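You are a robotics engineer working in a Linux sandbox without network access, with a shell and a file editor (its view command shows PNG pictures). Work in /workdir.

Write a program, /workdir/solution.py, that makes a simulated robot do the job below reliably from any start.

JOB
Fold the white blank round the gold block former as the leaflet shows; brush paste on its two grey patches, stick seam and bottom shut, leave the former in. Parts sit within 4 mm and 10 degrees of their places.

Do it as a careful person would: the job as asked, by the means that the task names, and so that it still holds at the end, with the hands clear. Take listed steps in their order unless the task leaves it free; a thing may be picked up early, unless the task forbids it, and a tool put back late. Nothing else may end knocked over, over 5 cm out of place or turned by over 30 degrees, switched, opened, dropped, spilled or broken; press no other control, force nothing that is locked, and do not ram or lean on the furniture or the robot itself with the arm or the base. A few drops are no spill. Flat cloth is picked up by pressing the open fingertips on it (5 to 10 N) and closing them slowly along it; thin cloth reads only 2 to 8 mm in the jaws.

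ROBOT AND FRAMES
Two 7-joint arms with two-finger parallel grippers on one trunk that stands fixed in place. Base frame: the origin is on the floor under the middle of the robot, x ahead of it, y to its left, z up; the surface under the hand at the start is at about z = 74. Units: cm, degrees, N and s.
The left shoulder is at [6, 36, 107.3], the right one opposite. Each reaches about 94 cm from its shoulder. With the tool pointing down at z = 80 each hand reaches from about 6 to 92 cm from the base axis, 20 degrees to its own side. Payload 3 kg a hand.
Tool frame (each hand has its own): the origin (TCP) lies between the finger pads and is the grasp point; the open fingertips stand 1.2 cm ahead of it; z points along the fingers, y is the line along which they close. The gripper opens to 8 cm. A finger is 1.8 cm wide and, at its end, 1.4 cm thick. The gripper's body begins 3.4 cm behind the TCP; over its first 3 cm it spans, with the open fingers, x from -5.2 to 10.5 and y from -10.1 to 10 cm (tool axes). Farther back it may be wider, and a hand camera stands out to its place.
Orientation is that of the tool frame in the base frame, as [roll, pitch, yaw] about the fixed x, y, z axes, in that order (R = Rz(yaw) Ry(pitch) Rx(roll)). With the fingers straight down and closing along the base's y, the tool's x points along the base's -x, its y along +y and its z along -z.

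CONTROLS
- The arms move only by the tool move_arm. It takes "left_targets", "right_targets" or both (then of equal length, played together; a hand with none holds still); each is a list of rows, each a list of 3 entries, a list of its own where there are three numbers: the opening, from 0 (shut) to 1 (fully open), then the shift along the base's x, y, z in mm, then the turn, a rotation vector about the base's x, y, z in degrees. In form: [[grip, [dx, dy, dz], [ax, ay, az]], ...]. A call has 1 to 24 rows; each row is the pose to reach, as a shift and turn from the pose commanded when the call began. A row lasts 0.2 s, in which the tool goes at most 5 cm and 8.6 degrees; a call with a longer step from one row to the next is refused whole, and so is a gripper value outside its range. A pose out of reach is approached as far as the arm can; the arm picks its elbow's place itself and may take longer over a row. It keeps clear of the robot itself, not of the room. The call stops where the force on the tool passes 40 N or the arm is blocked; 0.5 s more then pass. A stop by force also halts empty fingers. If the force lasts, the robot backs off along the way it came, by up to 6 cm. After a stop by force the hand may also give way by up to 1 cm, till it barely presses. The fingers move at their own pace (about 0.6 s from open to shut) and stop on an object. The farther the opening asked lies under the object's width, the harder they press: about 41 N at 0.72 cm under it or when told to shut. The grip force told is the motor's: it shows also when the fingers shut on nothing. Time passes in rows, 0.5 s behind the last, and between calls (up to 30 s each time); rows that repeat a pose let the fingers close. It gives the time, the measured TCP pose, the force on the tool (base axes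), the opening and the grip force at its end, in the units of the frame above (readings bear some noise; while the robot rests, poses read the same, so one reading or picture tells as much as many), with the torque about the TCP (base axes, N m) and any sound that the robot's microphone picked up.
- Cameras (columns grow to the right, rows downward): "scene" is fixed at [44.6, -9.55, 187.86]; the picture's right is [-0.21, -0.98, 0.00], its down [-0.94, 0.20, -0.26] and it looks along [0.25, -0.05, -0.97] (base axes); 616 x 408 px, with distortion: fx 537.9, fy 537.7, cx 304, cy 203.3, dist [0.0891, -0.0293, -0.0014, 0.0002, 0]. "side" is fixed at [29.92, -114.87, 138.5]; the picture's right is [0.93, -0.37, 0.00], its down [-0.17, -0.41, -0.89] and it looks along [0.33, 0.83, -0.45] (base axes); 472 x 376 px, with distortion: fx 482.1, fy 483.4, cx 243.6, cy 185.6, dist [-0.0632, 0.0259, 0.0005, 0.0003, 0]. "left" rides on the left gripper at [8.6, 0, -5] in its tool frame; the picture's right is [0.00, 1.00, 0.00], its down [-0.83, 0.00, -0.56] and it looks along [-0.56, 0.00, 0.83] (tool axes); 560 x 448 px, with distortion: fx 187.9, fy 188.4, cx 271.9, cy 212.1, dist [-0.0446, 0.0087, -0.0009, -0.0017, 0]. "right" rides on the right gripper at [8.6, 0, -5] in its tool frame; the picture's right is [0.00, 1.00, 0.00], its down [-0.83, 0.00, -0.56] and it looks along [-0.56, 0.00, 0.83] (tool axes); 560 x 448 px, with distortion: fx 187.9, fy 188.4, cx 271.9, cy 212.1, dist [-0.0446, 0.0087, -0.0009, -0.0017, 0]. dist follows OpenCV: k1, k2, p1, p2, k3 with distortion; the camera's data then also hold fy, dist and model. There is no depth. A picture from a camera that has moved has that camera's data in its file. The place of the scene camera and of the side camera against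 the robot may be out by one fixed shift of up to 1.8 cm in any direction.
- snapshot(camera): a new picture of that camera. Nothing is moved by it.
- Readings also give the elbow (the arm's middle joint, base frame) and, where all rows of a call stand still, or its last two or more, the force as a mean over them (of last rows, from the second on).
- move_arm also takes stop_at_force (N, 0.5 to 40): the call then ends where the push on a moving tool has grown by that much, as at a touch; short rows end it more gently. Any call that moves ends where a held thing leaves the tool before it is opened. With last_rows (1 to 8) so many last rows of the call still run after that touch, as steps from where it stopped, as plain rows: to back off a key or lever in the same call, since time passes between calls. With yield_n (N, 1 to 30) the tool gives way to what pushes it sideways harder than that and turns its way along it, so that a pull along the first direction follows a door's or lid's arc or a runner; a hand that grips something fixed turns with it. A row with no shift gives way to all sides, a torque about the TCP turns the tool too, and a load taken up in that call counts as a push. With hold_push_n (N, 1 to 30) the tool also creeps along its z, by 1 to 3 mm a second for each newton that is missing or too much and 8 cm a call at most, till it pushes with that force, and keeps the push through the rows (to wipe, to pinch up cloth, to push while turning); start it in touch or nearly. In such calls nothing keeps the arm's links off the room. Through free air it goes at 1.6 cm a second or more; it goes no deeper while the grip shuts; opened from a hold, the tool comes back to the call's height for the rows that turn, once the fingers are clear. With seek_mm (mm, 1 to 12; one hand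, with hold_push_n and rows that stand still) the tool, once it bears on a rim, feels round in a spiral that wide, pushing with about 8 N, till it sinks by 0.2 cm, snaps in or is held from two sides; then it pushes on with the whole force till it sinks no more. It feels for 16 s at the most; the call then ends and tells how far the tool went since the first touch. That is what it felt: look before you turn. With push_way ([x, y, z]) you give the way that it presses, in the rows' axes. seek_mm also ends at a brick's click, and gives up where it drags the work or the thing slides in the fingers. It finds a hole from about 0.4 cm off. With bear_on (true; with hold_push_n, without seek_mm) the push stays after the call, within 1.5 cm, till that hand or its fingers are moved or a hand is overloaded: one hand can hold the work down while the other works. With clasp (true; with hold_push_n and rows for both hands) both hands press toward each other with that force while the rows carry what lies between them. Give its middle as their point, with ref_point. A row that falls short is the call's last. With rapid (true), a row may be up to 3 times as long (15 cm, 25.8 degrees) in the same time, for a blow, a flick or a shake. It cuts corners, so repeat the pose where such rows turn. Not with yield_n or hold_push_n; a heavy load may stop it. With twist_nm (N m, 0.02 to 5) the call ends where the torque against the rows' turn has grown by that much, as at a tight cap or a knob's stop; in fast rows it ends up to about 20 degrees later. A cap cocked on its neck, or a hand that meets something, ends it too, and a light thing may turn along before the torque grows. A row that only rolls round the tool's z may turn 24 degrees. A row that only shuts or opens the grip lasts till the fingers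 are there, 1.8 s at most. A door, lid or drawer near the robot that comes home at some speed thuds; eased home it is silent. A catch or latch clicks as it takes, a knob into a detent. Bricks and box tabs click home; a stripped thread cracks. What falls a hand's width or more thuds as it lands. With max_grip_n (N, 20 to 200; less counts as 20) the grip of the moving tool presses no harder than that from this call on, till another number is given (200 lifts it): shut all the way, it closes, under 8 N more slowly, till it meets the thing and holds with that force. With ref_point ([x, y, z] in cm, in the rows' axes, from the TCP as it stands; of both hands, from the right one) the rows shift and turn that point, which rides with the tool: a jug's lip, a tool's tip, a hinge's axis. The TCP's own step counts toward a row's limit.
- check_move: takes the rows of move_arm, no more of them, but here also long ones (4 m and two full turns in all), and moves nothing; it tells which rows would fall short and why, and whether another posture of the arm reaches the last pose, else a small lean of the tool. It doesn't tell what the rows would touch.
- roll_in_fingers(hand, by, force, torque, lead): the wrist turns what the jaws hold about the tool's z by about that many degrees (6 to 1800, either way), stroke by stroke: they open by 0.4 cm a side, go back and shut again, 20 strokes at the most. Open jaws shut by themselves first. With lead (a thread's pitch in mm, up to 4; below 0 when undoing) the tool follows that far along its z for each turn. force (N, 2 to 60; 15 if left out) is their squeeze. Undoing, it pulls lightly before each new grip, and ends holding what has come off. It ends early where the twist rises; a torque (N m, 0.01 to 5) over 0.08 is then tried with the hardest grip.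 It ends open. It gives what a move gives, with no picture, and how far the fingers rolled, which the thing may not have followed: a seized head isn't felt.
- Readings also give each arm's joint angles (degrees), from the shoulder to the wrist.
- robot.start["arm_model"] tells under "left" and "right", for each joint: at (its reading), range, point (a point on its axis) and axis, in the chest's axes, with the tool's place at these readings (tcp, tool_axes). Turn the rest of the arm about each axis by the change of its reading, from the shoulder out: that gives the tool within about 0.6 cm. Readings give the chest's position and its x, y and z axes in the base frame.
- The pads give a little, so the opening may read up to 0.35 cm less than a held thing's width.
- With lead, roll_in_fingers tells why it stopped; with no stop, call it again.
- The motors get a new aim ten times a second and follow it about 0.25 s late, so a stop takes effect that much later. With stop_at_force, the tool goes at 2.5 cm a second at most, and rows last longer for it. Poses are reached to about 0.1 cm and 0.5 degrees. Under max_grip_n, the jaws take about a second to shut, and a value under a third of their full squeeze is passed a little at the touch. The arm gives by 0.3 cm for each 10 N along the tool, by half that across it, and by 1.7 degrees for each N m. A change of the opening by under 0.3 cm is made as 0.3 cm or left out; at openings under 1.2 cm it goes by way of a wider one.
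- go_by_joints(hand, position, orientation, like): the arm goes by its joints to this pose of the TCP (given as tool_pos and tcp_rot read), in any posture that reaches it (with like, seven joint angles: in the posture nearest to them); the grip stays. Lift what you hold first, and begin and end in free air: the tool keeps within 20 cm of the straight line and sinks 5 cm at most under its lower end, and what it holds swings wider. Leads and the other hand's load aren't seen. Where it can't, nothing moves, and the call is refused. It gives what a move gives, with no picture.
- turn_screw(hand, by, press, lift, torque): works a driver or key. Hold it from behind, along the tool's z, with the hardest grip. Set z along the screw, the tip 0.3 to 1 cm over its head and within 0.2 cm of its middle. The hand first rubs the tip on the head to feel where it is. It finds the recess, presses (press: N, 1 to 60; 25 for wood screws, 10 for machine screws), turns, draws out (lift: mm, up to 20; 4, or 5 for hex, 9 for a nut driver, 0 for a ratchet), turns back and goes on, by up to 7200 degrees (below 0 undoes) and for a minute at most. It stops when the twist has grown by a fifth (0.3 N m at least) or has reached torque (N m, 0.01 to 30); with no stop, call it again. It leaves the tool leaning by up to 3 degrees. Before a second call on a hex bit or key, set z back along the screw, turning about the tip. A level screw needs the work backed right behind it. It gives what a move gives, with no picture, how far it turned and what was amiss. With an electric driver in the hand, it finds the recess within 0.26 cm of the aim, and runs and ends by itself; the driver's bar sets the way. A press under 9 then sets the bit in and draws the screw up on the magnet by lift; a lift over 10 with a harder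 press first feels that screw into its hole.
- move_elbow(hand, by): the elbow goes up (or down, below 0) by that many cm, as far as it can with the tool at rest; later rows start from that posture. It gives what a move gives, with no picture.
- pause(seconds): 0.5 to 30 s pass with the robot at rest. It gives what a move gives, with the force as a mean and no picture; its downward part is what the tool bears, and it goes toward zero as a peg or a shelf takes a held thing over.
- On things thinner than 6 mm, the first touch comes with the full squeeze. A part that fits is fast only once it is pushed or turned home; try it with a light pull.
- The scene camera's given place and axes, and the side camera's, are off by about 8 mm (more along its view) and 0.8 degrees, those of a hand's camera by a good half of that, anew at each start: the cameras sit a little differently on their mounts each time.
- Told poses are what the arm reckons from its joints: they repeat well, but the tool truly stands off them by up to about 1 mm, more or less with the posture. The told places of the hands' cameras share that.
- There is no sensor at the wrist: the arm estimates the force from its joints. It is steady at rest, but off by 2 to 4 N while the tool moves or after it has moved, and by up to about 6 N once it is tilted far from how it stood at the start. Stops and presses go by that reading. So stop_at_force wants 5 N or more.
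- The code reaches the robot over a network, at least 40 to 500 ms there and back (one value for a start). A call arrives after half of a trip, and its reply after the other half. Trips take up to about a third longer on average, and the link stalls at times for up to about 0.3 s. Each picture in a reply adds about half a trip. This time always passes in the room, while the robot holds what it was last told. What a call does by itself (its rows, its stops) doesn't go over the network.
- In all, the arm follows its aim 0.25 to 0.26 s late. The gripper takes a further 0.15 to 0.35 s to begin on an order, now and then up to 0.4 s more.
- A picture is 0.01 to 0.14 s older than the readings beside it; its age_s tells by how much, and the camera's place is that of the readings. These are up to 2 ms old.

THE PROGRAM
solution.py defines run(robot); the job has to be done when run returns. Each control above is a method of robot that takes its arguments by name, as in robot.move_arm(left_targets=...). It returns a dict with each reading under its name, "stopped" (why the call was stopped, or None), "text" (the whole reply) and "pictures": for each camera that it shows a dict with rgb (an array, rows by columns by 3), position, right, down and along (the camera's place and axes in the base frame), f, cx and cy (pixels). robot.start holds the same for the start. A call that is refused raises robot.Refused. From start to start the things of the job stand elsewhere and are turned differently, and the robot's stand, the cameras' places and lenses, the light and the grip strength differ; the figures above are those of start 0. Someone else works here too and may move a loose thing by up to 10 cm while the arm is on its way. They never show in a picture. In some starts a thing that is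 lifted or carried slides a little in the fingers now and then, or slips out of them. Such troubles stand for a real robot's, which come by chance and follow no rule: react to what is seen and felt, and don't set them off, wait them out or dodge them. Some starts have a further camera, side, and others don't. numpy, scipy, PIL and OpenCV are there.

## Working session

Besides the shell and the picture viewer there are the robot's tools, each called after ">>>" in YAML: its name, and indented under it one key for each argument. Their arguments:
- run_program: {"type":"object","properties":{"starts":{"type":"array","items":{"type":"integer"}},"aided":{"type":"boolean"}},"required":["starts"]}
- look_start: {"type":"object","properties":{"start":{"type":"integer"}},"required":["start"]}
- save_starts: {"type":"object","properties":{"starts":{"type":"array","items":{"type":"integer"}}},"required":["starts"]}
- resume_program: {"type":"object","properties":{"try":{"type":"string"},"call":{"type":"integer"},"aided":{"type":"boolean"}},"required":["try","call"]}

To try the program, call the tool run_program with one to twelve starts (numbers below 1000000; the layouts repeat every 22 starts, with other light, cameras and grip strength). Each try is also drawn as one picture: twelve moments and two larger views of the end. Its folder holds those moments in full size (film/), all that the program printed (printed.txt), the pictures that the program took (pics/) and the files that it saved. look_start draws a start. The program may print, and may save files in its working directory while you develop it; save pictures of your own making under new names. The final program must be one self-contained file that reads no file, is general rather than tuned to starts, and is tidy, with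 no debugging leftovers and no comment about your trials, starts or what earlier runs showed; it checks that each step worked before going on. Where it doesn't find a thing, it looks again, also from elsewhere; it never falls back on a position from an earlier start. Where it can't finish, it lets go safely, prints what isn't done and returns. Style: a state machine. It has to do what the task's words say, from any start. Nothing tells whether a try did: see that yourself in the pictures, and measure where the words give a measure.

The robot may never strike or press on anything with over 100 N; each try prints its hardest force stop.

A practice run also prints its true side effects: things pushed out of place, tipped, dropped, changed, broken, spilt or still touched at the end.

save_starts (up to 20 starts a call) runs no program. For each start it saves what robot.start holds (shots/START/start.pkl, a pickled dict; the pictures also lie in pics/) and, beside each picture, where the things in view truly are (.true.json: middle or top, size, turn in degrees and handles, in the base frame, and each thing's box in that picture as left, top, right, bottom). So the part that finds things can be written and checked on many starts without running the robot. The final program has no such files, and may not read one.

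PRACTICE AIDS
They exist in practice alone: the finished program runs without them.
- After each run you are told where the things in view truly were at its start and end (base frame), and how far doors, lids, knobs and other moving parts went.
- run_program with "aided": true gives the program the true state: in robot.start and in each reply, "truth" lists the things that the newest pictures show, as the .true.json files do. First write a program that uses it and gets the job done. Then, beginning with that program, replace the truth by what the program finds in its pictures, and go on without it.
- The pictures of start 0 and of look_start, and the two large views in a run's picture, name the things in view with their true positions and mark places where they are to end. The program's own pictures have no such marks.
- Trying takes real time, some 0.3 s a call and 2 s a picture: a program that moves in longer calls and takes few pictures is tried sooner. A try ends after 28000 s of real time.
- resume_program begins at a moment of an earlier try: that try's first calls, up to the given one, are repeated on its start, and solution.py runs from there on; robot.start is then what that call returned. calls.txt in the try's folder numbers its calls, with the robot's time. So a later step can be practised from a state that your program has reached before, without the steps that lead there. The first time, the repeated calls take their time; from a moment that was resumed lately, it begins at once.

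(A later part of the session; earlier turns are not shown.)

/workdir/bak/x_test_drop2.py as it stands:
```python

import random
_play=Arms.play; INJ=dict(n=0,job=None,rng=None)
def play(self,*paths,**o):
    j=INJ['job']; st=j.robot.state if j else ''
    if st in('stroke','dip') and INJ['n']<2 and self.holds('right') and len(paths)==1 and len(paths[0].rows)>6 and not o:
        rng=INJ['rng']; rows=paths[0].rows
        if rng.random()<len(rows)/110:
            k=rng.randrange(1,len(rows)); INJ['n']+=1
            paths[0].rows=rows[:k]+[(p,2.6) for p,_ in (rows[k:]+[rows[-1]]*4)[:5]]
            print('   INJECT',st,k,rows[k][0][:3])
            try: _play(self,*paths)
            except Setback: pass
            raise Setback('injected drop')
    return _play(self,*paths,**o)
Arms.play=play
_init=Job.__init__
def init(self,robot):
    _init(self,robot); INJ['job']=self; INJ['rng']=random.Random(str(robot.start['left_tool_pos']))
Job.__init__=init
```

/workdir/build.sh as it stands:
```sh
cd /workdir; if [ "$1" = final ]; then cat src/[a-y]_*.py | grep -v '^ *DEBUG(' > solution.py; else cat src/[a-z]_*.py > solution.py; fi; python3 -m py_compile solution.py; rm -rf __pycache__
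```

>>> resume_program:
  try: "055_start81"
  call: 117
  aided: true

```text
start 81: the program ran to its end; ended at 482 s after 92 calls; force stops 0; side effects: none; picture: runs/058_start81/film.png
truly, at the start (base frame, cm): white bag blank middle [70.3, -13.4, 74.0], turned -159.0 degrees; gold block former middle [76.3, 16.2, 76.6], turned 94.0 degrees; paste pot brush middle [73.3, -32.8, 80.8], turned -97.0 degrees; paste pot middle [73.3, -32.8, 77.1], turned -97.0 degrees; white bag blank front middle [55.9, -19.0, 75.4], turned to 8.1 degrees (shut 90.0, open 0.0); white bag blank right side middle [63.1, -16.4, 74.2], turned to 3.6 degrees (shut 90.0, open 0.0); white bag blank inner bottom flap middle [52.5, -9.9, 76.0], turned to 21.5 degrees (shut 90.0, open 0.0); white bag blank right tuck middle [59.8, -7.6, 74.8], turned to 24.0 degrees (shut 90.0, open 0.0); white bag blank left side middle [77.6, -10.8, 74.6], turned to 11.0 degrees (shut 90.0, open 0.0); white bag blank outer bottom flap middle [66.8, -4.3, 74.9], turned to 25.5 degrees (shut 90.0, open 0.0); white bag blank seam flap middle [81.3, -9.8, 75.9], turned to 22.0 degrees (shut 90.0, open 0.0); white bag blank left tuck middle [74.1, -2.1, 75.2], turned to 24.0 degrees (shut 90.0, open 0.0); leaflet middle [98.0, -14.3, 87.3], turned -95.0 degrees; medium former middle [89.2, -62.5, 94.9], turned -90.0 degrees; blue banded bundle middle [79.5, 36.2, 75.1], turned -90.0 degrees; press board middle [65.8, 44.2, 74.8], turned -90.0 degrees
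truly, at the end (base frame, cm): white bag blank middle [47.4, 1.2, 74.0], turned 91.0 degrees; gold block former middle [45.2, 1.1, 76.7], turned 91.0 degrees
truly, parts that move: white bag blank front turns from 90 (shut) to 0 (open) degrees: 8.1 at the start, 0 to 90.2 on the way, 89.2 at the end; white bag blank right side turns from 90 (shut) to 0 (open) degrees: 3.6 at the start, 0 to 91.1 on the way, 91.1 at the end; white bag blank inner bottom flap turns from 90 (shut) to 0 (open) degrees: 21.5 at the start, 21.5 to 90.6 on the way, 89.6 at the end; white bag blank right tuck turns from 90 (shut) to 0 (open) degrees: 24 at the start, 24 to 102 on the way, 89.1 at the end; white bag blank left side turns from 90 (shut) to 0 (open) degrees: 11 at the start, 11 to 91.4 on the way, 90.1 at the end; white bag blank outer bottom flap turns from 90 (shut) to 0 (open) degrees: 25.5 at the start, 22.6 to 90.4 on the way, 90.4 at the end; white bag blank seam flap turns from 90 (shut) to 0 (open) degrees: 22 at the start, 22 to 90.8 on the way, 89.7 at the end; white bag blank left tuck turns from 90 (shut) to 0 (open) degrees: 24 at the start, 24 to 102.3 on the way, 89.1 at the end
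check_paste t=245 {paste [0.2 0. ] [1.34 1.36]} err[0.04 0.09 0.31] FinW[-0.   10.33  0.  ] 
check_paste t=314 {paste [1.  0.8] [1.21 1.24]} err[0.04 0.13 0.32] FinW[-0.   10.33  0.  ] 
inspect t=477 {push -0.22 age 164.2; outer 0.94; home -0.02} err[-0.1   0.12 -0.07] FinW[-0.06 10.33  0.  ] 
The bag is folded and stuck, with the former in it.
```

```bash
cd /workdir; ls src; cp -r src bak/src_058; cp bak/x_test_drop2.py src/x_test.py; sh build.sh; grep -c INJECT solution.py; grep -n "RESUME=" solution.py | cut -c1-80
```

```text
a_geometry.py
b_models.py
c_vision.py
d_arms.py
e_layout.py
f_job.py
g_paste.py
h_fold.py
y_main.py
z_debug.py
1
1769:RESUME=None
```

>>> run_program:
  starts: [74,78,79,83,46,50,57,58]
  aided: true

```text
start 74: the program ran to its end; ended at 1443 s after 538 calls; force stops 0; side effects: none; picture: runs/059_start74/film.png
truly, at the start (base frame, cm): white bag blank middle [65.6, -19.4, 74.0], turned -175.0 degrees; gold block former middle [62.4, 17.7, 76.6], turned 99.0 degrees; white bag blank front middle [50.1, -20.7, 75.4], turned to 8.1 degrees (shut 90.0, open 0.0); white bag blank right side middle [57.8, -20.2, 74.2], turned to 3.6 degrees (shut 90.0, open 0.0); paste pot brush middle [69.9, -44.7, 80.8], turned -116.0 degrees; white bag blank inner bottom flap middle [49.5, -11.0, 76.0], turned to 21.5 degrees (shut 90.0, open 0.0); white bag blank right tuck middle [57.2, -10.8, 74.8], turned to 24.0 degrees (shut 90.0, open 0.0); paste pot middle [69.9, -44.7, 77.1], turned -116.0 degrees; white bag blank left side middle [73.2, -19.0, 74.6], turned to 11.0 degrees (shut 90.0, open 0.0); white bag blank outer bottom flap middle [64.8, -9.6, 74.9], turned to 25.5 degrees (shut 90.0, open 0.0);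 white bag blank seam flap middle [77.1, -19.0, 75.9], turned to 22.0 degrees (shut 90.0, open 0.0); white bag blank left tuck middle [72.4, -9.6, 75.2], turned to 24.0 degrees (shut 90.0, open 0.0); leaflet middle [88.1, -27.2, 87.3], turned -96.0 degrees; blue banded bundle middle [69.5, 31.2, 75.1], turned -90.0 degrees; wing nut middle [79.6, 28.9, 76.0], turned 0.0 degrees; press board middle [55.8, 39.2, 74.8], turned -90.0 degrees
truly, at the end (base frame, cm): white bag blank middle [47.9, -1.2, 74.0], turned 90.0 degrees; gold block former middle [45.7, -1.3, 76.7], turned 90.0 degrees; press board middle [55.8, 39.2, 74.8], turned -90.0 degrees; top board middle [55.8, 64.2, 75.1], turned -90.0 degrees
truly, parts that move: white bag blank front turns from 90 (shut) to 0 (open) degrees: 8.1 at the start, 5.1 to 89.2 on the way, 89.2 at the end; white bag blank right side turns from 90 (shut) to 0 (open) degrees: 3.6 at the start, 2.1 to 91.3 on the way, 91 at the end; white bag blank inner bottom flap turns from 90 (shut) to 0 (open) degrees: 21.5 at the start, 21.5 to 89.5 on the way, 89.3 at the end; white bag blank right tuck turns from 90 (shut) to 0 (open) degrees: 24 at the start, 24 to 105.4 on the way, 88.9 at the end; white bag blank left side turns from 90 (shut) to 0 (open) degrees: 11 at the start, 11 to 90.4 on the way, 90.2 at the end; white bag blank outer bottom flap turns from 90 (shut) to 0 (open) degrees: 25.5 at the start, 22.6 to 90.1 on the way, 89.8 at the end; white bag blank seam flap turns from 90 (shut) to 0 (open) degrees: 22 at the start, 22 to 92 on the way, 89.8 at the end; white bag blank left tuck turns from 90 (shut) to 0 (open) degrees: 24 at the start, 24 to 99.2 on the way, 88.9 at the end
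103
check_paste t=475 {paste [1.   0.84] [1.57 1.23]} err[-0.   0.1  0.3] FinW[-0.06 10.63  0.  ] 
   TEXT 265 ['heard: thud', 'stopped in row 13 (right hand): the held thing left the tool; the commanded pose is now the measured one']
dip: the move ended early: stopped in row 13 (right hand): the held thing left the tool; the commanded pose is now the measured one
find_brush t=697 {brush [ 70.21 -34.67  76.32] 481.8 14.71} true [70.5, -35.1, 76.1] 103
   TEXT 283 ['stopped in row 22 (right hand): the held thing left the tool; the commanded pose is now the measured one']
move_brush: the move ended early: stopped in row 22 (right hand): the held thing left the tool; the commanded pose is now the measured one
find_brush t=735 {brush [ 61.3  -34.62  76.47] 380.31 13.59} true [61.0, -34.7, 76.1] 103
find_brush t=780 {brush [ 59.73 -35.68  76.19] 315.26 13.84} true [59.4, -35.3, 76.1] 103
check_paste t=821 {paste [1.   0.84] [1.4  1.26]} err[-0.01  0.12  0.29] FinW[-0.06 10.63  0.  ] 
   TEXT 348 ['stopped in row 11 (right hand): the held thing left the tool; the commanded pose is now the measured one']
dip: the move ended early: stopped in row 11 (right hand): the held thing left the tool; the commanded pose is now the measured one
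find_brush t=869 {brush [ 69.96 -32.34  76.28] 474.66 15.21} true [70.2, -32.7, 76.1] 103
   TEXT 366 ['stopped in row 9 (right hand): the held thing left the tool; the commanded pose is now the measured one']
move_brush: the move ended early: stopped in row 9 (right hand): the held thing left the tool; the commanded pose is now the measured one
find_brush t=915 {brush [ 61.69 -29.94  76.39] 279.56 15.35} true [61.6, -29.3, 76.1] 103
   TEXT 386 ['heard: thud', 'stopped in row 17 (right hand): the held thing left the tool; the commanded pose is now the measured one']
lift_brush: the move ended early: stopped in row 17 (right hand): the held thing left the tool; the commanded pose is now the measured one
find_brush t=951 {brush [ 58.53 -20.89  76.27] 311.98 15.06} true [58.3, -20.5, 76.1] 103
find_brush t=1001 {brush [ 56.01 -24.6   76.21] 450.14 14.73} true [56.1, -25.0, 76.1] 103
check_paste t=1036 {paste [1.   0.84] [1.43 1.27]} err[-0.01  0.08  0.3 ] FinW[-0.06 10.63  0.  ] 
check_paste t=1276 {paste [1.   0.84] [1.4  1.26]} err[-0.    0.09  0.32] FinW[-0.06 10.63  0.  ] 
inspect t=1438 {push -0.07 age 162.9; outer 0.97; home 0.02} err[-0.02  0.02  0.51] FinW[-0.1  10.33  0.  ] 
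The bag is folded and stuck, with the former in it.

start 78: the program ran to its end; ended at 732 s after 285 calls; force stops 0; side effects: none; picture: runs/059_start78/film.png
truly, at the start (base frame, cm): white bag blank middle [68.1, -11.8, 74.0], turned -150.0 degrees; gold block former middle [71.4, 14.0, 76.6], turned -133.0 degrees; white bag blank front middle [54.8, -19.7, 75.4], turned to 8.1 degrees (shut 90.0, open 0.0); white bag blank inner bottom flap middle [50.0, -11.3, 76.0], turned to 21.5 degrees (shut 90.0, open 0.0); white bag blank right side middle [61.5, -15.9, 74.2], turned to 3.6 degrees (shut 90.0, open 0.0); white bag blank right tuck middle [56.8, -7.8, 74.8], turned to 24.0 degrees (shut 90.0, open 0.0); paste pot brush middle [70.5, -39.3, 80.8], turned -115.0 degrees; white bag blank outer bottom flap middle [63.1, -3.4, 74.9], turned to 25.5 degrees (shut 90.0, open 0.0); paste pot middle [70.5, -39.3, 77.1], turned -115.0 degrees; press board middle [60.8, 44.2, 74.8], turned -90.0 degrees; white bag blank left side middle [74.8, -8.0, 74.6], turned to 11.0 degrees (shut 90.0, open 0.0); white bag blank left tuck middle [70.0, 0.0, 75.2], turned to 24.0 degrees (shut 90.0, open 0.0); blue banded bundle middle [74.5, 36.2, 75.1], turned -90.0 degrees; white bag blank seam flap middle [78.3, -6.4, 75.9], turned to 22.0 degrees (shut 90.0, open 0.0); red banded bundle middle [74.5, 44.2, 75.1], turned -90.0 degrees
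truly, at the end (base frame, cm): white bag blank middle [47.9, -1.1, 74.0], turned 89.0 degrees; gold block former middle [45.7, -1.1, 76.7], turned 89.0 degrees; press board middle [60.8, 44.2, 74.8], turned -90.0 degrees
truly, parts that move: white bag blank front turns from 90 (shut) to 0 (open) degrees: 8.1 at the start, -0 to 90 on the way, 89.4 at the end; white bag blank inner bottom flap turns from 90 (shut) to 0 (open) degrees: 21.5 at the start, 21.5 to 88.8 on the way, 88.8 at the end; white bag blank right side turns from 90 (shut) to 0 (open) degrees: 3.6 at the start, 0 to 91.3 on the way, 90.9 at the end; white bag blank right tuck turns from 90 (shut) to 0 (open) degrees: 24 at the start, 24 to 101.7 on the way, 88.7 at the end; white bag blank outer bottom flap turns from 90 (shut) to 0 (open) degrees: 25.5 at the start, 22.8 to 88.5 on the way, 88.5 at the end; white bag blank left side turns from 90 (shut) to 0 (open) degrees: 11 at the start, 11 to 91.9 on the way, 90.4 at the end; white bag blank left tuck turns from 90 (shut) to 0 (open) degrees: 24 at the start, 24 to 97.7 on the way, 88.7 at the end; white bag blank seam flap turns from 90 (shut) to 0 (open) degrees: 22 at the start, 22 to 90.8 on the way, 89.4 at the end
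   INJECT stroke 11 [49.23 17.94 84.7 ]
stroke: injected drop
stroke t=133 {held 0.97 72 [0.06 0.04]} err[-0.04 -0.05  0.17] FinW[-0.   10.43  0.  ] f=8 ibf=22 ls=11 lt=24 obf=26 rs=4 rt=24 sf=22
find_brush t=153 {brush [42.8  15.82 76.29] 11.77 14.7} true [42.3, 15.8, 76.2] 104
find_brush t=201 {brush [ 47.91 -21.45  76.2 ] 449.79 14.6} true [47.8, -21.9, 76.1] 103
check_paste t=236 {paste [0.36 0.  ] [1.37 1.34]} err[-0.01 -0.04  0.32] FinW[-0.   10.43  0.  ] 
   INJECT stroke 10 [49.76 17.96 84.12]
stroke: injected drop
stroke t=262 {held 0.94 72 [0.16 0.16]} err[-0.01 -0.04  0.32] FinW[-0.   10.43  0.  ] f=4 ibf=22 ls=11 lt=24 obf=26 rs=2 rt=24 sf=22
find_brush t=286 {brush [43.39 16.48 76.21] 5.34 15.57} true [42.9, 16.5, 76.2] 104
find_brush t=336 {brush [ 47.87 -21.63  76.26] 449.78 14.51} true [47.8, -22.1, 76.1] 103
check_paste t=369 {paste [0.36 0.  ] [1.24 1.33]} err[-0.03 -0.04  0.28] FinW[-0.   10.43  0.  ] 
check_paste t=564 {paste [1.   0.84] [1.16 1.21]} err[-0.02 -0.01  0.29] FinW[-0.   10.43  0.  ] 
inspect t=728 {push 0.09 age 164.2; outer 0.95; home 0.06} err[-0.08 -0.03 -0.1 ] FinW[-0.04 10.33  0.  ] 
The bag is folded and stuck, with the former in it.

start 79: the program ran to its end; ended at 921 s after 479 calls; force stops 0; side effects: none; picture: runs/059_start79/film.png
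truly, at the start (base frame, cm): white bag blank middle [59.6, -24.4, 74.0], turned 98.0 degrees; gold block former middle [62.9, 4.1, 76.6], turned 72.0 degrees; paste pot brush middle [53.7, -49.6, 80.8], turned -118.0 degrees; white bag blank seam flap middle [60.8, -35.9, 75.9], turned to 22.0 degrees (shut 90.0, open 0.0); white bag blank left side middle [60.6, -32.1, 74.6], turned to 11.0 degrees (shut 90.0, open 0.0); paste pot middle [53.7, -49.6, 77.1], turned -118.0 degrees; wing nut middle [74.6, 23.9, 76.0], turned 0.0 degrees; blue banded bundle middle [64.5, 26.2, 75.1], turned -90.0 degrees; white bag blank inner bottom flap middle [66.9, -7.8, 76.0], turned to 21.5 degrees (shut 90.0, open 0.0); white bag blank left tuck middle [69.8, -30.6, 75.2], turned to 24.0 degrees (shut 90.0, open 0.0); wing nut middle [74.6, 30.9, 76.0], turned 0.0 degrees; white bag blank outer bottom flap middle [69.3, -23.0, 74.9], turned to 25.5 degrees (shut 90.0, open 0.0); white bag blank front middle [57.3, -9.1, 75.4], turned to 8.1 degrees (shut 90.0, open 0.0); white bag blank right side middle [58.3, -16.7, 74.2], turned to 3.6 degrees (shut 90.0, open 0.0); red banded bundle middle [64.5, 34.2, 75.1], turned -90.0 degrees; parts rail middle [74.6, 33.7, 75.2], turned -90.0 degrees
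truly, at the end (base frame, cm): white bag blank middle [46.0, -3.0, 74.0], turned 90.0 degrees; gold block former middle [43.8, -2.9, 76.7], turned 90.0 degrees; paste pot brush middle [27.1, -41.1, 76.1], turned -143.0 degrees; paste pot middle [53.8, -49.8, 77.1], turned -118.0 degrees; press board middle [50.8, 34.2, 74.8], turned -90.0 degrees; top board middle [50.8, 59.2, 75.1], turned -90.0 degrees; white bag blank seam flap middle [45.5, -14.7, 75.2], turned to 19.5 degrees (shut 90.0, open 0.0)
truly, parts that move: white bag blank seam flap turns from 90 (shut) to 0 (open) degrees: 22 at the start, 19.5 to 22 on the way, 19.5 at the end; white bag blank left side turns from 90 (shut) to 0 (open) degrees: 11 at the start, 6.1 to 11 on the way, 6.1 at the end; white bag blank inner bottom flap turns from 90 (shut) to 0 (open) degrees: 21.5 at the start, 21.5 to 21.5 on the way, 21.5 at the end; white bag blank left tuck turns from 90 (shut) to 0 (open) degrees: 24 at the start, 24 to 24 on the way, 24 at the end; white bag blank outer bottom flap turns from 90 (shut) to 0 (open) degrees: 25.5 at the start, 25.5 to 25.5 on the way, 25.5 at the end; white bag blank front turns from 90 (shut) to 0 (open) degrees: 8.1 at the start, 8 to 8.1 on the way, 8 at the end; white bag blank right side turns from 90 (shut) to 0 (open) degrees: 3.6 at the start, 2.2 to 3.6 on the way, 2.3 at the end; white bag blank right tuck turns from 90 (shut) to 0 (open) degrees: 24 at the start, 24 to 24 on the way, 24 at the end
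arm can: row 10 (row 10: the arm would meet the robot's body; short by 1.6 cm and 5.0 de
find_brush: the move ended early: it fell short
find_brush t=817 true [27.1, -41.1, 76.1] 103
   TEXT 430 ['right hand out of reach, approached as far as the arm can: row 11 (row 11: joint 2, 4 at its end (1 is at the shoulder); short by 2.6 cm a
find_brush: the move ended early: it fell short
find_brush t=828 true [27.1, -41.1, 76.1] 103
   TEXT 436 ["right hand out of reach, approached as far as the arm can: row 10 (row 10: the arm would meet the robot's body; short by 1.8 cm and 6.0 de
find_brush: the move ended early: it fell short
find_brush t=840 true [27.1, -41.1, 76.1] 103
   TEXT 442 ['right hand out of reach, approached as far as the arm can: row 11 (row 11: joint 2, 4 at its end (1 is at the shoulder); short by 2.6 cm a
find_brush: the move ended early: it fell short
find_brush t=852 true [27.1, -41.1, 76.1] 103
   TEXT 448 ["right hand out of reach, approached as far as the arm can: row 10 (row 10: the arm would meet the robot's body; short by 1.8 cm and 6.0 de
find_brush: the move ended early: it fell short
find_brush t=862 true [27.1, -41.1, 76.1] 103
   TEXT 454 ['right hand out of reach, approached as far as the arm can: row 11 (row 11: joint 2, 4 at its end (1 is at the shoulder); short by 2.6 cm a
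find_brush: the move ended early: it fell short
find_brush t=874 true [27.1, -41.1, 76.1] 103
   TEXT 460 ["right hand out of reach, approached as far as the arm can: row 10 (row 10: the arm would meet the robot's body; short by 1.8 cm and 6.0 de
find_brush: the move ended early: it fell short
find_brush t=886 true [27.1, -41.1, 76.1] 103
   TEXT 466 ["right hand out of reach, approached as far as the arm can: row 10 (row 10: the arm would meet the robot's body; short by 1.5 cm and 5.0 de
find_brush: the move ended early: it fell short
find_brush t=896 true [27.1, -41.1, 76.1] 103
   TEXT 472 ['right hand out of reach, approached as far as the arm can: row 11 (row 11: joint 2, 4 at its end (1 is at the shoulder); short by 2.6 cm a
find_brush: the move ended early: it fell short
find_brush t=908 true [27.1, -41.1, 76.1] 103
   TEXT 478 ["right hand out of reach, approached as far as the arm can: row 10 (row 10: the arm would meet the robot's body; short by 1.5 cm and 5.0 de
find_brush: the move ended early: it fell short
find_brush t=918 true [27.1, -41.1, 76.1] 103
Not done: pasting the patches, sticking the seam, sticking the bottom, putting the brush back

start 83: the program ran to its end; ended at 1135 s after 387 calls; force stops 0; side effects: none; picture: runs/059_start83/film.png
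truly, at the start (base frame, cm): white bag blank middle [70.1, -24.3, 74.0], turned -58.0 degrees; gold block former middle [73.2, 11.8, 76.6], turned 18.0 degrees; paste pot brush middle [64.0, -42.3, 80.8], turned -106.0 degrees; press board middle [65.8, 39.2, 74.8], turned -90.0 degrees; blue banded bundle middle [79.5, 31.2, 75.1], turned -90.0 degrees; paste pot middle [64.0, -42.3, 77.1], turned -106.0 degrees; white bag blank outer bottom flap middle [61.8, -29.5, 74.9], turned to 25.5 degrees (shut 90.0, open 0.0); white bag blank left tuck middle [58.2, -22.8, 75.2], turned to 24.0 degrees (shut 90.0, open 0.0); white bag blank seam flap middle [64.3, -14.2, 75.9], turned to 22.0 degrees (shut 90.0, open 0.0); white bag blank right tuck middle [66.4, -35.7, 74.8], turned to 24.0 degrees (shut 90.0, open 0.0); white bag blank inner bottom flap middle [70.2, -42.4, 76.0], turned to 21.5 degrees (shut 90.0, open 0.0); red banded bundle middle [79.5, 39.2, 75.1], turned -90.0 degrees; white bag blank left side middle [66.1, -17.7, 74.6], turned to 11.0 degrees (shut 90.0, open 0.0); wing nut middle [89.6, 28.9, 76.0], turned 0.0 degrees; white bag blank right side middle [74.4, -30.8, 74.2], turned to 3.6 degrees (shut 90.0, open 0.0)
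truly, at the end (base frame, cm): white bag blank middle [47.8, -0.6, 74.0], turned 89.0 degrees; gold block former middle [45.6, -0.6, 76.7], turned 89.0 degrees; paste pot brush middle [64.1, -42.5, 80.8], turned -42.0 degrees; paste pot middle [64.0, -42.4, 77.1], turned -106.0 degrees
truly, parts that move: white bag blank outer bottom flap turns from 90 (shut) to 0 (open) degrees: 25.5 at the start, 22.8 to 90.3 on the way, 89.9 at the end; white bag blank left tuck turns from 90 (shut) to 0 (open) degrees: 24 at the start, 24 to 98.7 on the way, 89 at the end; white bag blank seam flap turns from 90 (shut) to 0 (open) degrees: 22 at the start, 22 to 92 on the way, 89.5 at the end; white bag blank right tuck turns from 90 (shut) to 0 (open) degrees: 24 at the start, 24 to 105 on the way, 89 at the end; white bag blank inner bottom flap turns from 90 (shut) to 0 (open) degrees: 21.5 at the start, 21.5 to 89.5 on the way, 89.4 at the end; white bag blank left side turns from 90 (shut) to 0 (open) degrees: 11 at the start, 11 to 90.2 on the way, 90.2 at the end; white bag blank right side turns from 90 (shut) to 0 (open) degrees: 3.6 at the start, 2 to 91.3 on the way, 90.7 at the end; white bag blank front turns from 90 (shut) to 0 (open) degrees: 8.1 at the start, 7.7 to 89.5 on the way, 89.5 at the end
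   INJECT stroke 6 [ 63.48 -36.25  91.  ]
   TEXT 84 ['heard: thud']
stroke: injected drop
find_brush t=197 {brush [ 62.29 -23.26  76.38] 274.69 14.95} true [62.3, -22.8, 76.1] 103
find_brush t=258 {brush [ 64.5  -23.7   76.16] 180.64 13.56} true [64.9, -23.8, 76.1] 103
check_paste t=302 {paste [0. 0.] [2.21 1.34]} err[ 0.09 -0.04  0.4 ] FinW[-0.14 10.43  0.  ] 
   INJECT dip 5 [ 60.77 -14.98  91.  ]
dip: injected drop
find_brush t=386 {brush [ 64.4  -29.58  76.12] 462.38 12.74} true [64.5, -30.1, 76.1] 103
   TEXT 175 ['stopped in row 8 (right hand): the held thing left the tool; the commanded pose is now the measured one']
move_brush: the move ended early: stopped in row 8 (right hand): the held thing left the tool; the commanded pose is now the measured one
find_brush t=431 {brush [ 65.21 -28.8   76.38] 457.36 14.87} true [65.3, -29.4, 76.1] 103
find_brush t=484 {brush [ 64.47 -23.87  76.24] 180.16 13.46} true [64.9, -24.0, 76.1] 103
check_paste t=528 {paste [1.   0.84] [1.8  1.24]} err[ 0.06 -0.03  0.41] FinW[-0.14 10.43  0.  ] 
   TEXT 261 ['heard: thud', 'stopped in row 12 (right hand): the held thing left the tool; the commanded pose is now the measured one']
stroke: the move ended early: stopped in row 12 (right hand): the held thing left the tool; the commanded pose is now the measured one
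find_brush t=796 {brush [ 61.69 -21.91  76.21] 278.39 14.84} true [61.6, -21.5, 76.1] 103
find_brush t=853 {brush [ 64.63 -23.82  76.19] 180.1 13.69} true [65.1, -23.9, 76.1] 103
check_paste t=895 {paste [1.   0.84] [1.75 1.24]} err[ 0.08 -0.04  0.4 ] FinW[-0.14 10.43  0.  ] 
check_paste t=948 {paste [1.   0.84] [1.8  1.26]} err[ 0.06 -0.05  0.41] FinW[-0.14 10.43  0.  ] 
inspect t=1129 {push -0.13 age 182.2; outer 0.94; home 0.01} err[ 0.01  0.02 -0.21] FinW[-0.04 10.33  0.  ] 
The bag is folded and stuck, with the former in it.

start 46: the program ran to its end; ended at 2669 s after 1081 calls; force stops 0; side effects: none; picture: runs/059_start46/film.png
truly, at the start (base frame, cm): white bag blank middle [68.5, -21.2, 74.0], turned -113.0 degrees; gold block former middle [73.0, 1.2, 76.6], turned 95.0 degrees; white bag blank inner bottom flap middle [53.6, -31.5, 76.0], turned to 21.5 degrees (shut 90.0, open 0.0); white bag blank front middle [62.5, -35.4, 75.4], turned to 8.1 degrees (shut 90.0, open 0.0); white bag blank left tuck middle [63.0, -10.6, 75.2], turned to 24.0 degrees (shut 90.0, open 0.0); white bag blank right tuck middle [57.0, -24.6, 74.8], turned to 24.0 degrees (shut 90.0, open 0.0); white bag blank right side middle [65.6, -28.4, 74.2], turned to 3.6 degrees (shut 90.0, open 0.0); white bag blank outer bottom flap middle [59.5, -17.3, 74.9], turned to 25.5 degrees (shut 90.0, open 0.0); white bag blank seam flap middle [73.5, -10.7, 75.9], turned to 22.0 degrees (shut 90.0, open 0.0); press board middle [65.8, 34.2, 74.8], turned -90.0 degrees; white bag blank left side middle [71.7, -14.1, 74.6], turned to 11.0 degrees (shut 90.0, open 0.0); paste pot brush middle [80.3, -48.9, 80.8], turned -96.0 degrees; blue banded bundle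 middle [79.5, 26.2, 75.1], turned -90.0 degrees; paste pot middle [80.3, -48.9, 77.1], turned -96.0 degrees; red banded bundle middle [79.5, 34.2, 75.1], turned -90.0 degrees
truly, at the end (base frame, cm): white bag blank middle [47.8, -0.9, 74.0], turned 92.0 degrees; gold block former middle [45.4, -0.9, 76.7], turned 92.0 degrees
truly, parts that move: white bag blank inner bottom flap turns from 90 (shut) to 0 (open) degrees: 21.5 at the start, 19.8 to 21.5 on the way, 19.8 at the end; white bag blank front turns from 90 (shut) to 0 (open) degrees: 8.1 at the start, 6.8 to 8.1 on the way, 7.2 at the end; white bag blank left tuck turns from 90 (shut) to 0 (open) degrees: 24 at the start, 24 to 24 on the way, 24 at the end; white bag blank right tuck turns from 90 (shut) to 0 (open) degrees: 24 at the start, 17.5 to 24 on the way, 17.5 at the end; white bag blank right side turns from 90 (shut) to 0 (open) degrees: 3.6 at the start, 0 to 3.6 on the way, 0 at the end; white bag blank outer bottom flap turns from 90 (shut) to 0 (open) degrees: 25.5 at the start, 25.5 to 25.5 on the way, 25.5 at the end; white bag blank seam flap turns from 90 (shut) to 0 (open) degrees: 22 at the start, 22 to 22 on the way, 22 at the end; white bag blank left side turns from 90 (shut) to 0 (open) degrees: 11 at the start, 11 to 11.3 on the way, 11.3 at the end
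rush: the fingers cannot get down to the brush
find_brush t=1942 {brush [54.3   6.2  76.49] 308.54 14.4} true [54.1, 6.6, 76.2] 102
move_brush: the fingers cannot get down to the brush
find_brush t=2012 {brush [54.29  6.11 76.48] 305.83 15.0} true [54.1, 6.6, 76.2] 102
move_brush: the fingers cannot get down to the brush
find_brush t=2053 {brush [54.43  6.24 76.46] 310.19 14.69} true [54.1, 6.6, 76.2] 102
move_brush: the fingers cannot get down to the brush
find_brush t=2095 {brush [54.32  6.24 76.34] 308.92 13.08} true [54.1, 6.6, 76.2] 102
move_brush: the fingers cannot get down to the brush
find_brush t=2138 {brush [54.29  6.22 76.4 ] 308.48 13.73} true [54.1, 6.6, 76.2] 102
move_brush: the fingers cannot get down to the brush
find_brush t=2181 {brush [54.36  6.3  76.33] 309.55 13.75} true [54.1, 6.6, 76.2] 102
move_brush: the fingers cannot get down to the brush
find_brush t=2223 {brush [54.33  6.33 76.35] 309.68 13.24} true [54.1, 6.6, 76.2] 102
move_brush: the fingers cannot get down to the brush
find_brush t=2265 {brush [54.32  6.39 76.36] 310.25 12.48} true [54.1, 6.7, 76.2] 102
move_brush: the fingers cannot get down to the brush
find_brush t=2306 {brush [54.36  6.37 76.44] 310.29 14.44} true [54.1, 6.7, 76.2] 102
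move_brush: the fingers cannot get down to the brush
find_brush t=2348 {brush [54.31  6.33 76.41] 309.82 13.57} true [54.1, 6.7, 76.2] 102
move_brush: the fingers cannot get down to the brush
find_brush t=2391 {brush [54.37  6.39 76.42] 310.65 14.34} true [54.1, 6.7, 76.2] 102
move_brush: the fingers cannot get down to the brush
find_brush t=2434 {brush [54.27  6.3  76.41] 309.04 13.43} true [54.1, 6.7, 76.2] 102
move_brush: the fingers cannot get down to the brush
find_brush t=2478 {brush [54.25  6.3  76.4 ] 308.86 13.78} true [54.1, 6.7, 76.2] 102
move_brush: the fingers cannot get down to the brush
find_brush t=2520 {brush [54.31  6.36 76.34] 309.79 13.06} true [54.1, 6.7, 76.2] 102
move_brush: the fingers cannot get down to the brush
find_brush t=2562 {brush [54.37  6.37 76.34] 310.52 13.18} true [54.1, 6.6, 76.2] 102
move_brush: the fingers cannot get down to the brush
find_brush t=2603 {brush [54.37  6.46 76.33] 311.19 13.5} true [54.0, 6.7, 76.2] 102
move_brush: the fingers cannot get down to the brush
find_brush t=2646 {brush [54.26  6.38 76.44] 309.31 13.9} true [54.0, 6.7, 76.2] 102
move_brush: the fingers cannot get down to the brush
Not done: pasting the patches, sticking the seam, sticking the bottom, putting the brush back

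start 50: the program ran to its end; ended at 861 s after 273 calls; force stops 0; side effects: none; picture: runs/059_start50/film.png
truly, at the start (base frame, cm): white bag blank middle [67.8, -21.5, 74.0], turned -91.0 degrees; gold block former middle [62.0, 8.7, 76.6], turned -32.0 degrees; white bag blank inner bottom flap middle [57.7, -36.7, 76.0], turned to 21.5 degrees (shut 90.0, open 0.0); white bag blank right tuck middle [58.4, -29.0, 74.8], turned to 24.0 degrees (shut 90.0, open 0.0); white bag blank outer bottom flap middle [57.9, -21.3, 74.9], turned to 25.5 degrees (shut 90.0, open 0.0); paste pot brush middle [64.0, -46.7, 80.8], turned -66.0 degrees; white bag blank left tuck middle [58.7, -13.7, 75.2], turned to 24.0 degrees (shut 90.0, open 0.0); blue banded bundle middle [74.5, 31.2, 75.1], turned -90.0 degrees; white bag blank front middle [67.5, -37.0, 75.4], turned to 8.1 degrees (shut 90.0, open 0.0); white bag blank right side middle [67.7, -29.4, 74.2], turned to 3.6 degrees (shut 90.0, open 0.0); paste pot middle [64.0, -46.7, 77.1], turned -66.0 degrees; press board middle [60.8, 39.2, 74.8], turned -90.0 degrees; white bag blank left side middle [68.1, -13.9, 74.6], turned to 11.0 degrees (shut 90.0, open 0.0); red banded bundle middle [74.5, 39.2, 75.1], turned -90.0 degrees; white bag blank seam flap middle [68.5, -10.0, 75.9], turned to 22.0 degrees (shut 90.0, open 0.0); wing nut middle [84.6, 28.9, 76.0], turned 0.0 degrees
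truly, at the end (base frame, cm): white bag blank middle [47.5, -0.9, 74.0], turned 90.0 degrees; gold block former middle [45.3, -0.9, 76.7], turned 90.0 degrees; paste pot brush middle [64.0, -46.8, 80.8], turned -111.0 degrees; press board middle [60.8, 39.2, 74.8], turned -90.0 degrees; paste pot middle [64.1, -46.8, 77.1], turned -66.0 degrees
truly, parts that move: white bag blank inner bottom flap turns from 90 (shut) to 0 (open) degrees: 21.5 at the start, 21.5 to 90.4 on the way, 90.4 at the end; white bag blank right tuck turns from 90 (shut) to 0 (open) degrees: 24 at the start, 24 to 101.7 on the way, 89.8 at the end; white bag blank outer bottom flap turns from 90 (shut) to 0 (open) degrees: 25.5 at the start, 22.7 to 90.7 on the way, 90.7 at the end; white bag blank left tuck turns from 90 (shut) to 0 (open) degrees: 24 at the start, 24 to 101.6 on the way, 89.8 at the end; white bag blank front turns from 90 (shut) to 0 (open) degrees: 8.1 at the start, 4.9 to 89.7 on the way, 89.2 at the end; white bag blank right side turns from 90 (shut) to 0 (open) degrees: 3.6 at the start, 1.9 to 91.3 on the way, 91 at the end; white bag blank left side turns from 90 (shut) to 0 (open) degrees: 11 at the start, 11 to 91.6 on the way, 90.3 at the end; white bag blank seam flap turns from 90 (shut) to 0 (open) degrees: 22 at the start, 22 to 91.6 on the way, 89.5 at the end
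   INJECT stroke 26 [41.18 17.94 84.7 ]
stroke: injected drop
stroke t=104 {held 0.96 54 [0.15 0.15]} err[-0.01  0.07  0.22] FinW[-0.   10.43  0.  ] f=8 ibf=22 ls=11 lt=24 obf=26 rs=4 rt=24 sf=22
find_brush t=124 {brush [32.82 11.13 76.14] 438.75 14.71} true [32.8, 10.7, 76.1] 103
find_brush t=175 {brush [ 43.94 -24.5   76.14] 451.14 14.82} true [44.0, -25.0, 76.1] 103
check_paste t=211 {paste [1. 0.] [1.48 1.35]} err[0.03 0.11 0.19] FinW[-0.   10.43  0.  ] 
   TEXT 125 ['stopped in row 8 (right hand): the held thing left the tool; the commanded pose is now the measured one']
dip: the move ended early: stopped in row 8 (right hand): the held thing left the tool; the commanded pose is now the measured one
find_brush t=281 {brush [ 62.82 -25.62  76.06] 463.02 12.65} true [62.9, -26.0, 76.1] 103
   INJECT dip 3 [ 64.27 -47.13  83.87]
dip: injected drop
dip t=308 {held 0.0 0 [0. 0.]} err[0.03 0.11 0.19] FinW[-0.   10.43  0.  ] ls=11 lt=24 obf=23 sf=22
find_brush t=314 true [64.1, -46.8, 80.8] 0
check_paste t=320 {paste [1.   0.88] [1.37 1.23]} err[0.03 0.07 0.16] FinW[-0.   10.43  0.  ] 
check_paste t=694 {paste [1.   0.84] [1.3  1.24]} err[0.04 0.08 0.17] FinW[-0.   10.43  0.  ] 
inspect t=857 {push -0.04 age 163.7; outer 0.95; home 0.0} err[0.02 0.11 0.  ] FinW[-0.   10.33  0.  ] 
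The bag is folded and stuck, with the former in it.

start 57: the program ran to its end; ended at 1100 s after 397 calls; force stops 0; side effects: none; picture: runs/059_start57/film.png
truly, at the start (base frame, cm): white bag blank middle [59.6, -24.4, 74.0], turned 98.0 degrees; gold block former middle [62.9, 4.1, 76.6], turned 72.0 degrees; paste pot brush middle [53.7, -49.5, 80.8], turned -118.0 degrees; paste pot middle [53.7, -49.5, 77.1], turned -118.0 degrees; white bag blank seam flap middle [60.8, -35.9, 75.9], turned to 22.0 degrees (shut 90.0, open 0.0); white bag blank left side middle [60.6, -32.1, 74.6], turned to 11.0 degrees (shut 90.0, open 0.0); white bag blank front middle [57.3, -9.1, 75.4], turned to 8.1 degrees (shut 90.0, open 0.0); white bag blank inner bottom flap middle [66.9, -7.8, 76.0], turned to 21.5 degrees (shut 90.0, open 0.0); blue banded bundle middle [64.5, 26.2, 75.1], turned -90.0 degrees; white bag blank right side middle [58.3, -16.7, 74.2], turned to 3.6 degrees (shut 90.0, open 0.0); press board middle [50.8, 34.2, 74.8], turned -90.0 degrees; white bag blank left tuck middle [69.8, -30.6, 75.2], turned to 24.0 degrees (shut 90.0, open 0.0); white bag blank outer bottom flap middle [69.3, -23.0, 74.9], turned to 25.5 degrees (shut 90.0, open 0.0); wing nut middle [74.6, 23.9, 76.0], turned 0.0 degrees; red banded bundle middle [64.5, 34.2, 75.1], turned -90.0 degrees; white bag blank right tuck middle [67.6, -15.5, 74.8], turned to 24.0 degrees (shut 90.0, open 0.0)
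truly, at the end (base frame, cm): white bag blank middle [46.0, -2.9, 74.0], turned 90.0 degrees; gold block former middle [43.8, -3.0, 76.7], turned 90.0 degrees; paste pot brush middle [54.0, -49.8, 80.8], turned 138.0 degrees; paste pot middle [53.9, -49.7, 77.1], turned -118.0 degrees; press board middle [50.8, 34.2, 74.8], turned -90.0 degrees; top board middle [50.8, 59.2, 75.1], turned -90.0 degrees
truly, parts that move: white bag blank seam flap turns from 90 (shut) to 0 (open) degrees: 22 at the start, 19.6 to 91.1 on the way, 90.2 at the end; white bag blank left side turns from 90 (shut) to 0 (open) degrees: 11 at the start, 0 to 91.4 on the way, 89.7 at the end; white bag blank front turns from 90 (shut) to 0 (open) degrees: 8.1 at the start, 8.1 to 89.8 on the way, 89 at the end; white bag blank inner bottom flap turns from 90 (shut) to 0 (open) degrees: 21.5 at the start, 21.5 to 88.7 on the way, 88.6 at the end; white bag blank right side turns from 90 (shut) to 0 (open) degrees: 3.6 at the start, 1.4 to 91.3 on the way, 91.3 at the end; white bag blank left tuck turns from 90 (shut) to 0 (open) degrees: 24 at the start, 18.1 to 97.9 on the way, 88.6 at the end; white bag blank outer bottom flap turns from 90 (shut) to 0 (open) degrees: 25.5 at the start, 22.8 to 88.1 on the way, 87.9 at the end; white bag blank right tuck turns from 90 (shut) to 0 (open) degrees: 24 at the start, 24 to 100.5 on the way, 88.5 at the end
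   TEXT 51 ['stopped in row 15 (right hand): the held thing left the tool; the commanded pose is now the measured one']
stroke: the move ended early: stopped in row 15 (right hand): the held thing left the tool; the commanded pose is now the measured one
find_brush t=113 {brush [ 51.92 -13.52  76.5 ] 270.82 -6.0} true [51.9, -13.1, 76.5] 85
find_brush t=166 {brush [ 52.07 -24.6   76.13] 451.45 14.24} true [52.0, -25.0, 76.1] 103
check_paste t=202 {paste [0. 0.] [2.13 1.4 ]} err[ 0.07 -0.09  0.73] FinW[ 0.1  10.33  2.  ] 
   INJECT dip 9 [ 53.48 -31.62  91.  ]
dip: injected drop
find_brush t=281 {brush [ 53.86 -40.9   76.11] 447.98 13.82} true [53.8, -41.3, 76.1] 103
   TEXT 143 ['stopped in row 20 (right hand): the held thing left the tool; the commanded pose is now the measured one']
move_brush: the move ended early: stopped in row 20 (right hand): the held thing left the tool; the commanded pose is now the measured one
find_brush t=325 {brush [ 51.03 -31.88  76.08] 371.21 14.66} true [50.5, -31.9, 76.1] 103
check_paste t=364 {paste [1.   0.84] [1.8  1.27]} err[ 0.08 -0.08  0.66] FinW[ 0.1  10.33  2.  ] 
   INJECT stroke 3 [ 53.96 -49.68  89.6 ]
stroke: injected drop
find_brush t=646 true [53.9, -49.7, 80.8] 0
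check_paste t=652 {paste [1.   0.84] [1.81 1.26]} err[ 0.1  -0.08  0.72] FinW[ 0.1  10.33  2.  ] 
   TEXT 226 ['stopped in row 14 (right hand): the held thing left the tool; the commanded pose is now the measured one']
stroke: the move ended early: stopped in row 14 (right hand): the held thing left the tool; the commanded pose is now the measured one
find_brush t=694 {brush [ 56.15 -12.74  76.25] 300.04 13.35} true [55.9, -12.3, 76.1] 102
find_brush t=749 {brush [ 56.13 -24.52  76.01] 450.21 14.09} true [56.1, -24.9, 76.1] 103
check_paste t=786 {paste [1.   0.84] [1.74 1.28]} err[ 0.08 -0.09  0.7 ] FinW[ 0.2  10.43  3.  ] 
check_paste t=930 {paste [1.   0.88] [1.87 1.28]} err[-0.14 -0.08 -0.23] FinW[ 0.04 10.33 -1.  ] 
inspect t=1095 {push 0.06 age 166.6; outer 0.87; home 0.03} err[ 0.   -0.06  0.61] FinW[-0.1  10.33  0.  ] 
The bag is folded and stuck, with the former in it.

start 58: the program ran to its end; ended at 985 s after 447 calls; force stops 0; side effects: none; picture: runs/059_start58/film.png
truly, at the start (base frame, cm): white bag blank middle [61.2, -22.4, 74.0], turned 170.0 degrees; gold block former middle [62.0, 4.2, 76.6], turned -9.0 degrees; white bag blank right side middle [53.5, -21.2, 74.2], turned to 3.6 degrees (shut 90.0, open 0.0); white bag blank left side middle [68.8, -23.9, 74.6], turned to 11.0 degrees (shut 90.0, open 0.0); paste pot brush middle [66.7, -55.7, 80.8], turned -125.0 degrees; white bag blank seam flap middle [72.5, -24.9, 75.9], turned to 22.0 degrees (shut 90.0, open 0.0); white bag blank front middle [46.0, -19.8, 75.4], turned to 8.1 degrees (shut 90.0, open 0.0); white bag blank inner bottom flap middle [47.8, -10.2, 76.0], turned to 21.5 degrees (shut 90.0, open 0.0); paste pot middle [66.7, -55.7,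 77.1], turned -125.0 degrees; white bag blank outer bottom flap middle [62.9, -12.8, 74.9], turned to 25.5 degrees (shut 90.0, open 0.0); white bag blank right tuck middle [55.3, -12.0, 74.8], turned to 24.0 degrees (shut 90.0, open 0.0); white bag blank left tuck middle [70.3, -14.7, 75.2], turned to 24.0 degrees (shut 90.0, open 0.0); leaflet middle [90.1, -32.0, 87.3], turned -74.0 degrees; press board middle [60.8, 29.2, 74.8], turned -90.0 degrees
truly, at the end (base frame, cm): white bag blank middle [45.1, -4.8, 74.0], turned 90.0 degrees; gold block former middle [42.9, -4.8, 76.7], turned 90.0 degrees; top board middle [60.8, 54.2, 75.1], turned -90.0 degrees; white bag blank seam flap middle [44.6, -8.4, 79.6], turned to 86.7 degrees (shut 90.0, open 0.0); paste pot brush middle [66.7, -55.6, 80.8], turned -176.0 degrees
truly, parts that move: white bag blank right side turns from 90 (shut) to 0 (open) degrees: 3.6 at the start, 0 to 91.4 on the way, 91 at the end; white bag blank left side turns from 90 (shut) to 0 (open) degrees: 11 at the start, 3 to 90.4 on the way, 90 at the end; white bag blank seam flap turns from 90 (shut) to 0 (open) degrees: 22 at the start, 22 to 92 on the way, 86.7 at the end; white bag blank front turns from 90 (shut) to 0 (open) degrees: 8.1 at the start, -0 to 88.4 on the way, 88.1 at the end; white bag blank inner bottom flap turns from 90 (shut) to 0 (open) degrees: 21.5 at the start, 21.5 to 89.3 on the way, 89.3 at the end; white bag blank outer bottom flap turns from 90 (shut) to 0 (open) degrees: 25.5 at the start, 18 to 89.6 on the way, 89.6 at the end; white bag blank right tuck turns from 90 (shut) to 0 (open) degrees: 24 at the start, 24 to 102.8 on the way, 88.9 at the end; white bag blank left tuck turns from 90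 (shut) to 0 (open) degrees: 24 at the start, -1.4 to 102.7 on the way, 88.9 at the end
   TEXT 31 ['stopped in row 4 (right hand): the held thing left the tool; the commanded pose is now the measured one']
seat: the move ended early: stopped in row 4 (right hand): the held thing left the tool; the commanded pose is now the measured one
   INJECT stroke 3 [51.61 13.95 84.7 ]
stroke: injected drop
stroke t=184 {held 0.88 68 [0.08 0.09]} err[-0.05  0.06 -0.05] FinW[-0.14 10.43  0.  ] f=8 ibf=22 ls=11 lt=24 obf=26 rs=4 rt=24 sf=22
find_brush t=204 {brush [44.76 12.08 76.27] 9.91 12.6} true [44.4, 12.1, 76.2] 103
find_brush t=254 {brush [ 43.32 -25.64  76.19] 450.67 14.71} true [43.4, -26.1, 76.1] 103
check_paste t=288 {paste [0. 0.] [1.33 1.36]} err[-0.07  0.04  0.02] FinW[-0.14 10.43  0.  ] 
   INJECT stroke 10 [56.59 -4.56 83.9 ]
stroke: injected drop
stroke t=342 {held 0.94 72 [0.13 0.14]} err[-0.07  0.04  0.02] FinW[-0.14 10.43  0.  ] f=4 ibf=22 ls=11 lt=24 obf=26 rs=2 rt=24 sf=22
find_brush: the brush is not to be seen
find_brush t=416 true [55.0, -4.3, 80.4] 11
find_brush: the brush is not to be seen
find_brush t=491 true [55.0, -4.3, 80.4] 11
find_brush t=541 {brush [55.08 -4.36 79.88] 342.09 -78.71} true [55.0, -4.3, 80.4] 11
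move_brush: the fingers cannot get down to the brush
   TEXT 289 ['the right wrist leant on something, up to 4 N']
find_brush t=575 {brush [54.66 -3.91 80.02] 288.11 -78.51} true [54.6, -3.9, 80.3] 9
move_brush: the fingers cannot get down to the brush
find_brush t=618 {brush [63.82 -3.27 76.18] 193.72 13.88} true [64.3, -3.1, 76.1] 103
check_paste t=654 {paste [1.   0.64] [1.34 1.31]} err[-0.02  0.06  0.12] FinW[-0.1  10.43  0.  ] 
   TEXT 362 ['heard: thud', 'stopped in row 7 (right hand): the held thing left the tool; the commanded pose is now the measured one']
dip: the move ended early: stopped in row 7 (right hand): the held thing left the tool; the commanded pose is now the measured one
find_brush t=780 {brush [ 63.96 -31.19  76.25] 109.6 14.87} true [64.2, -31.7, 76.1] 103
check_paste t=816 {paste [1.   0.84] [1.24 1.3 ]} err[-0.04  0.06  0.03] FinW[-0.1  10.43  0.  ] 
inspect t=980 {push 0.03 age 203.4; outer 0.94; home 0.04} err[-0.05  0.03 -0.37] FinW[ 0.   10.33  0.  ] 
The bag is folded and stuck, with the former in it.
```

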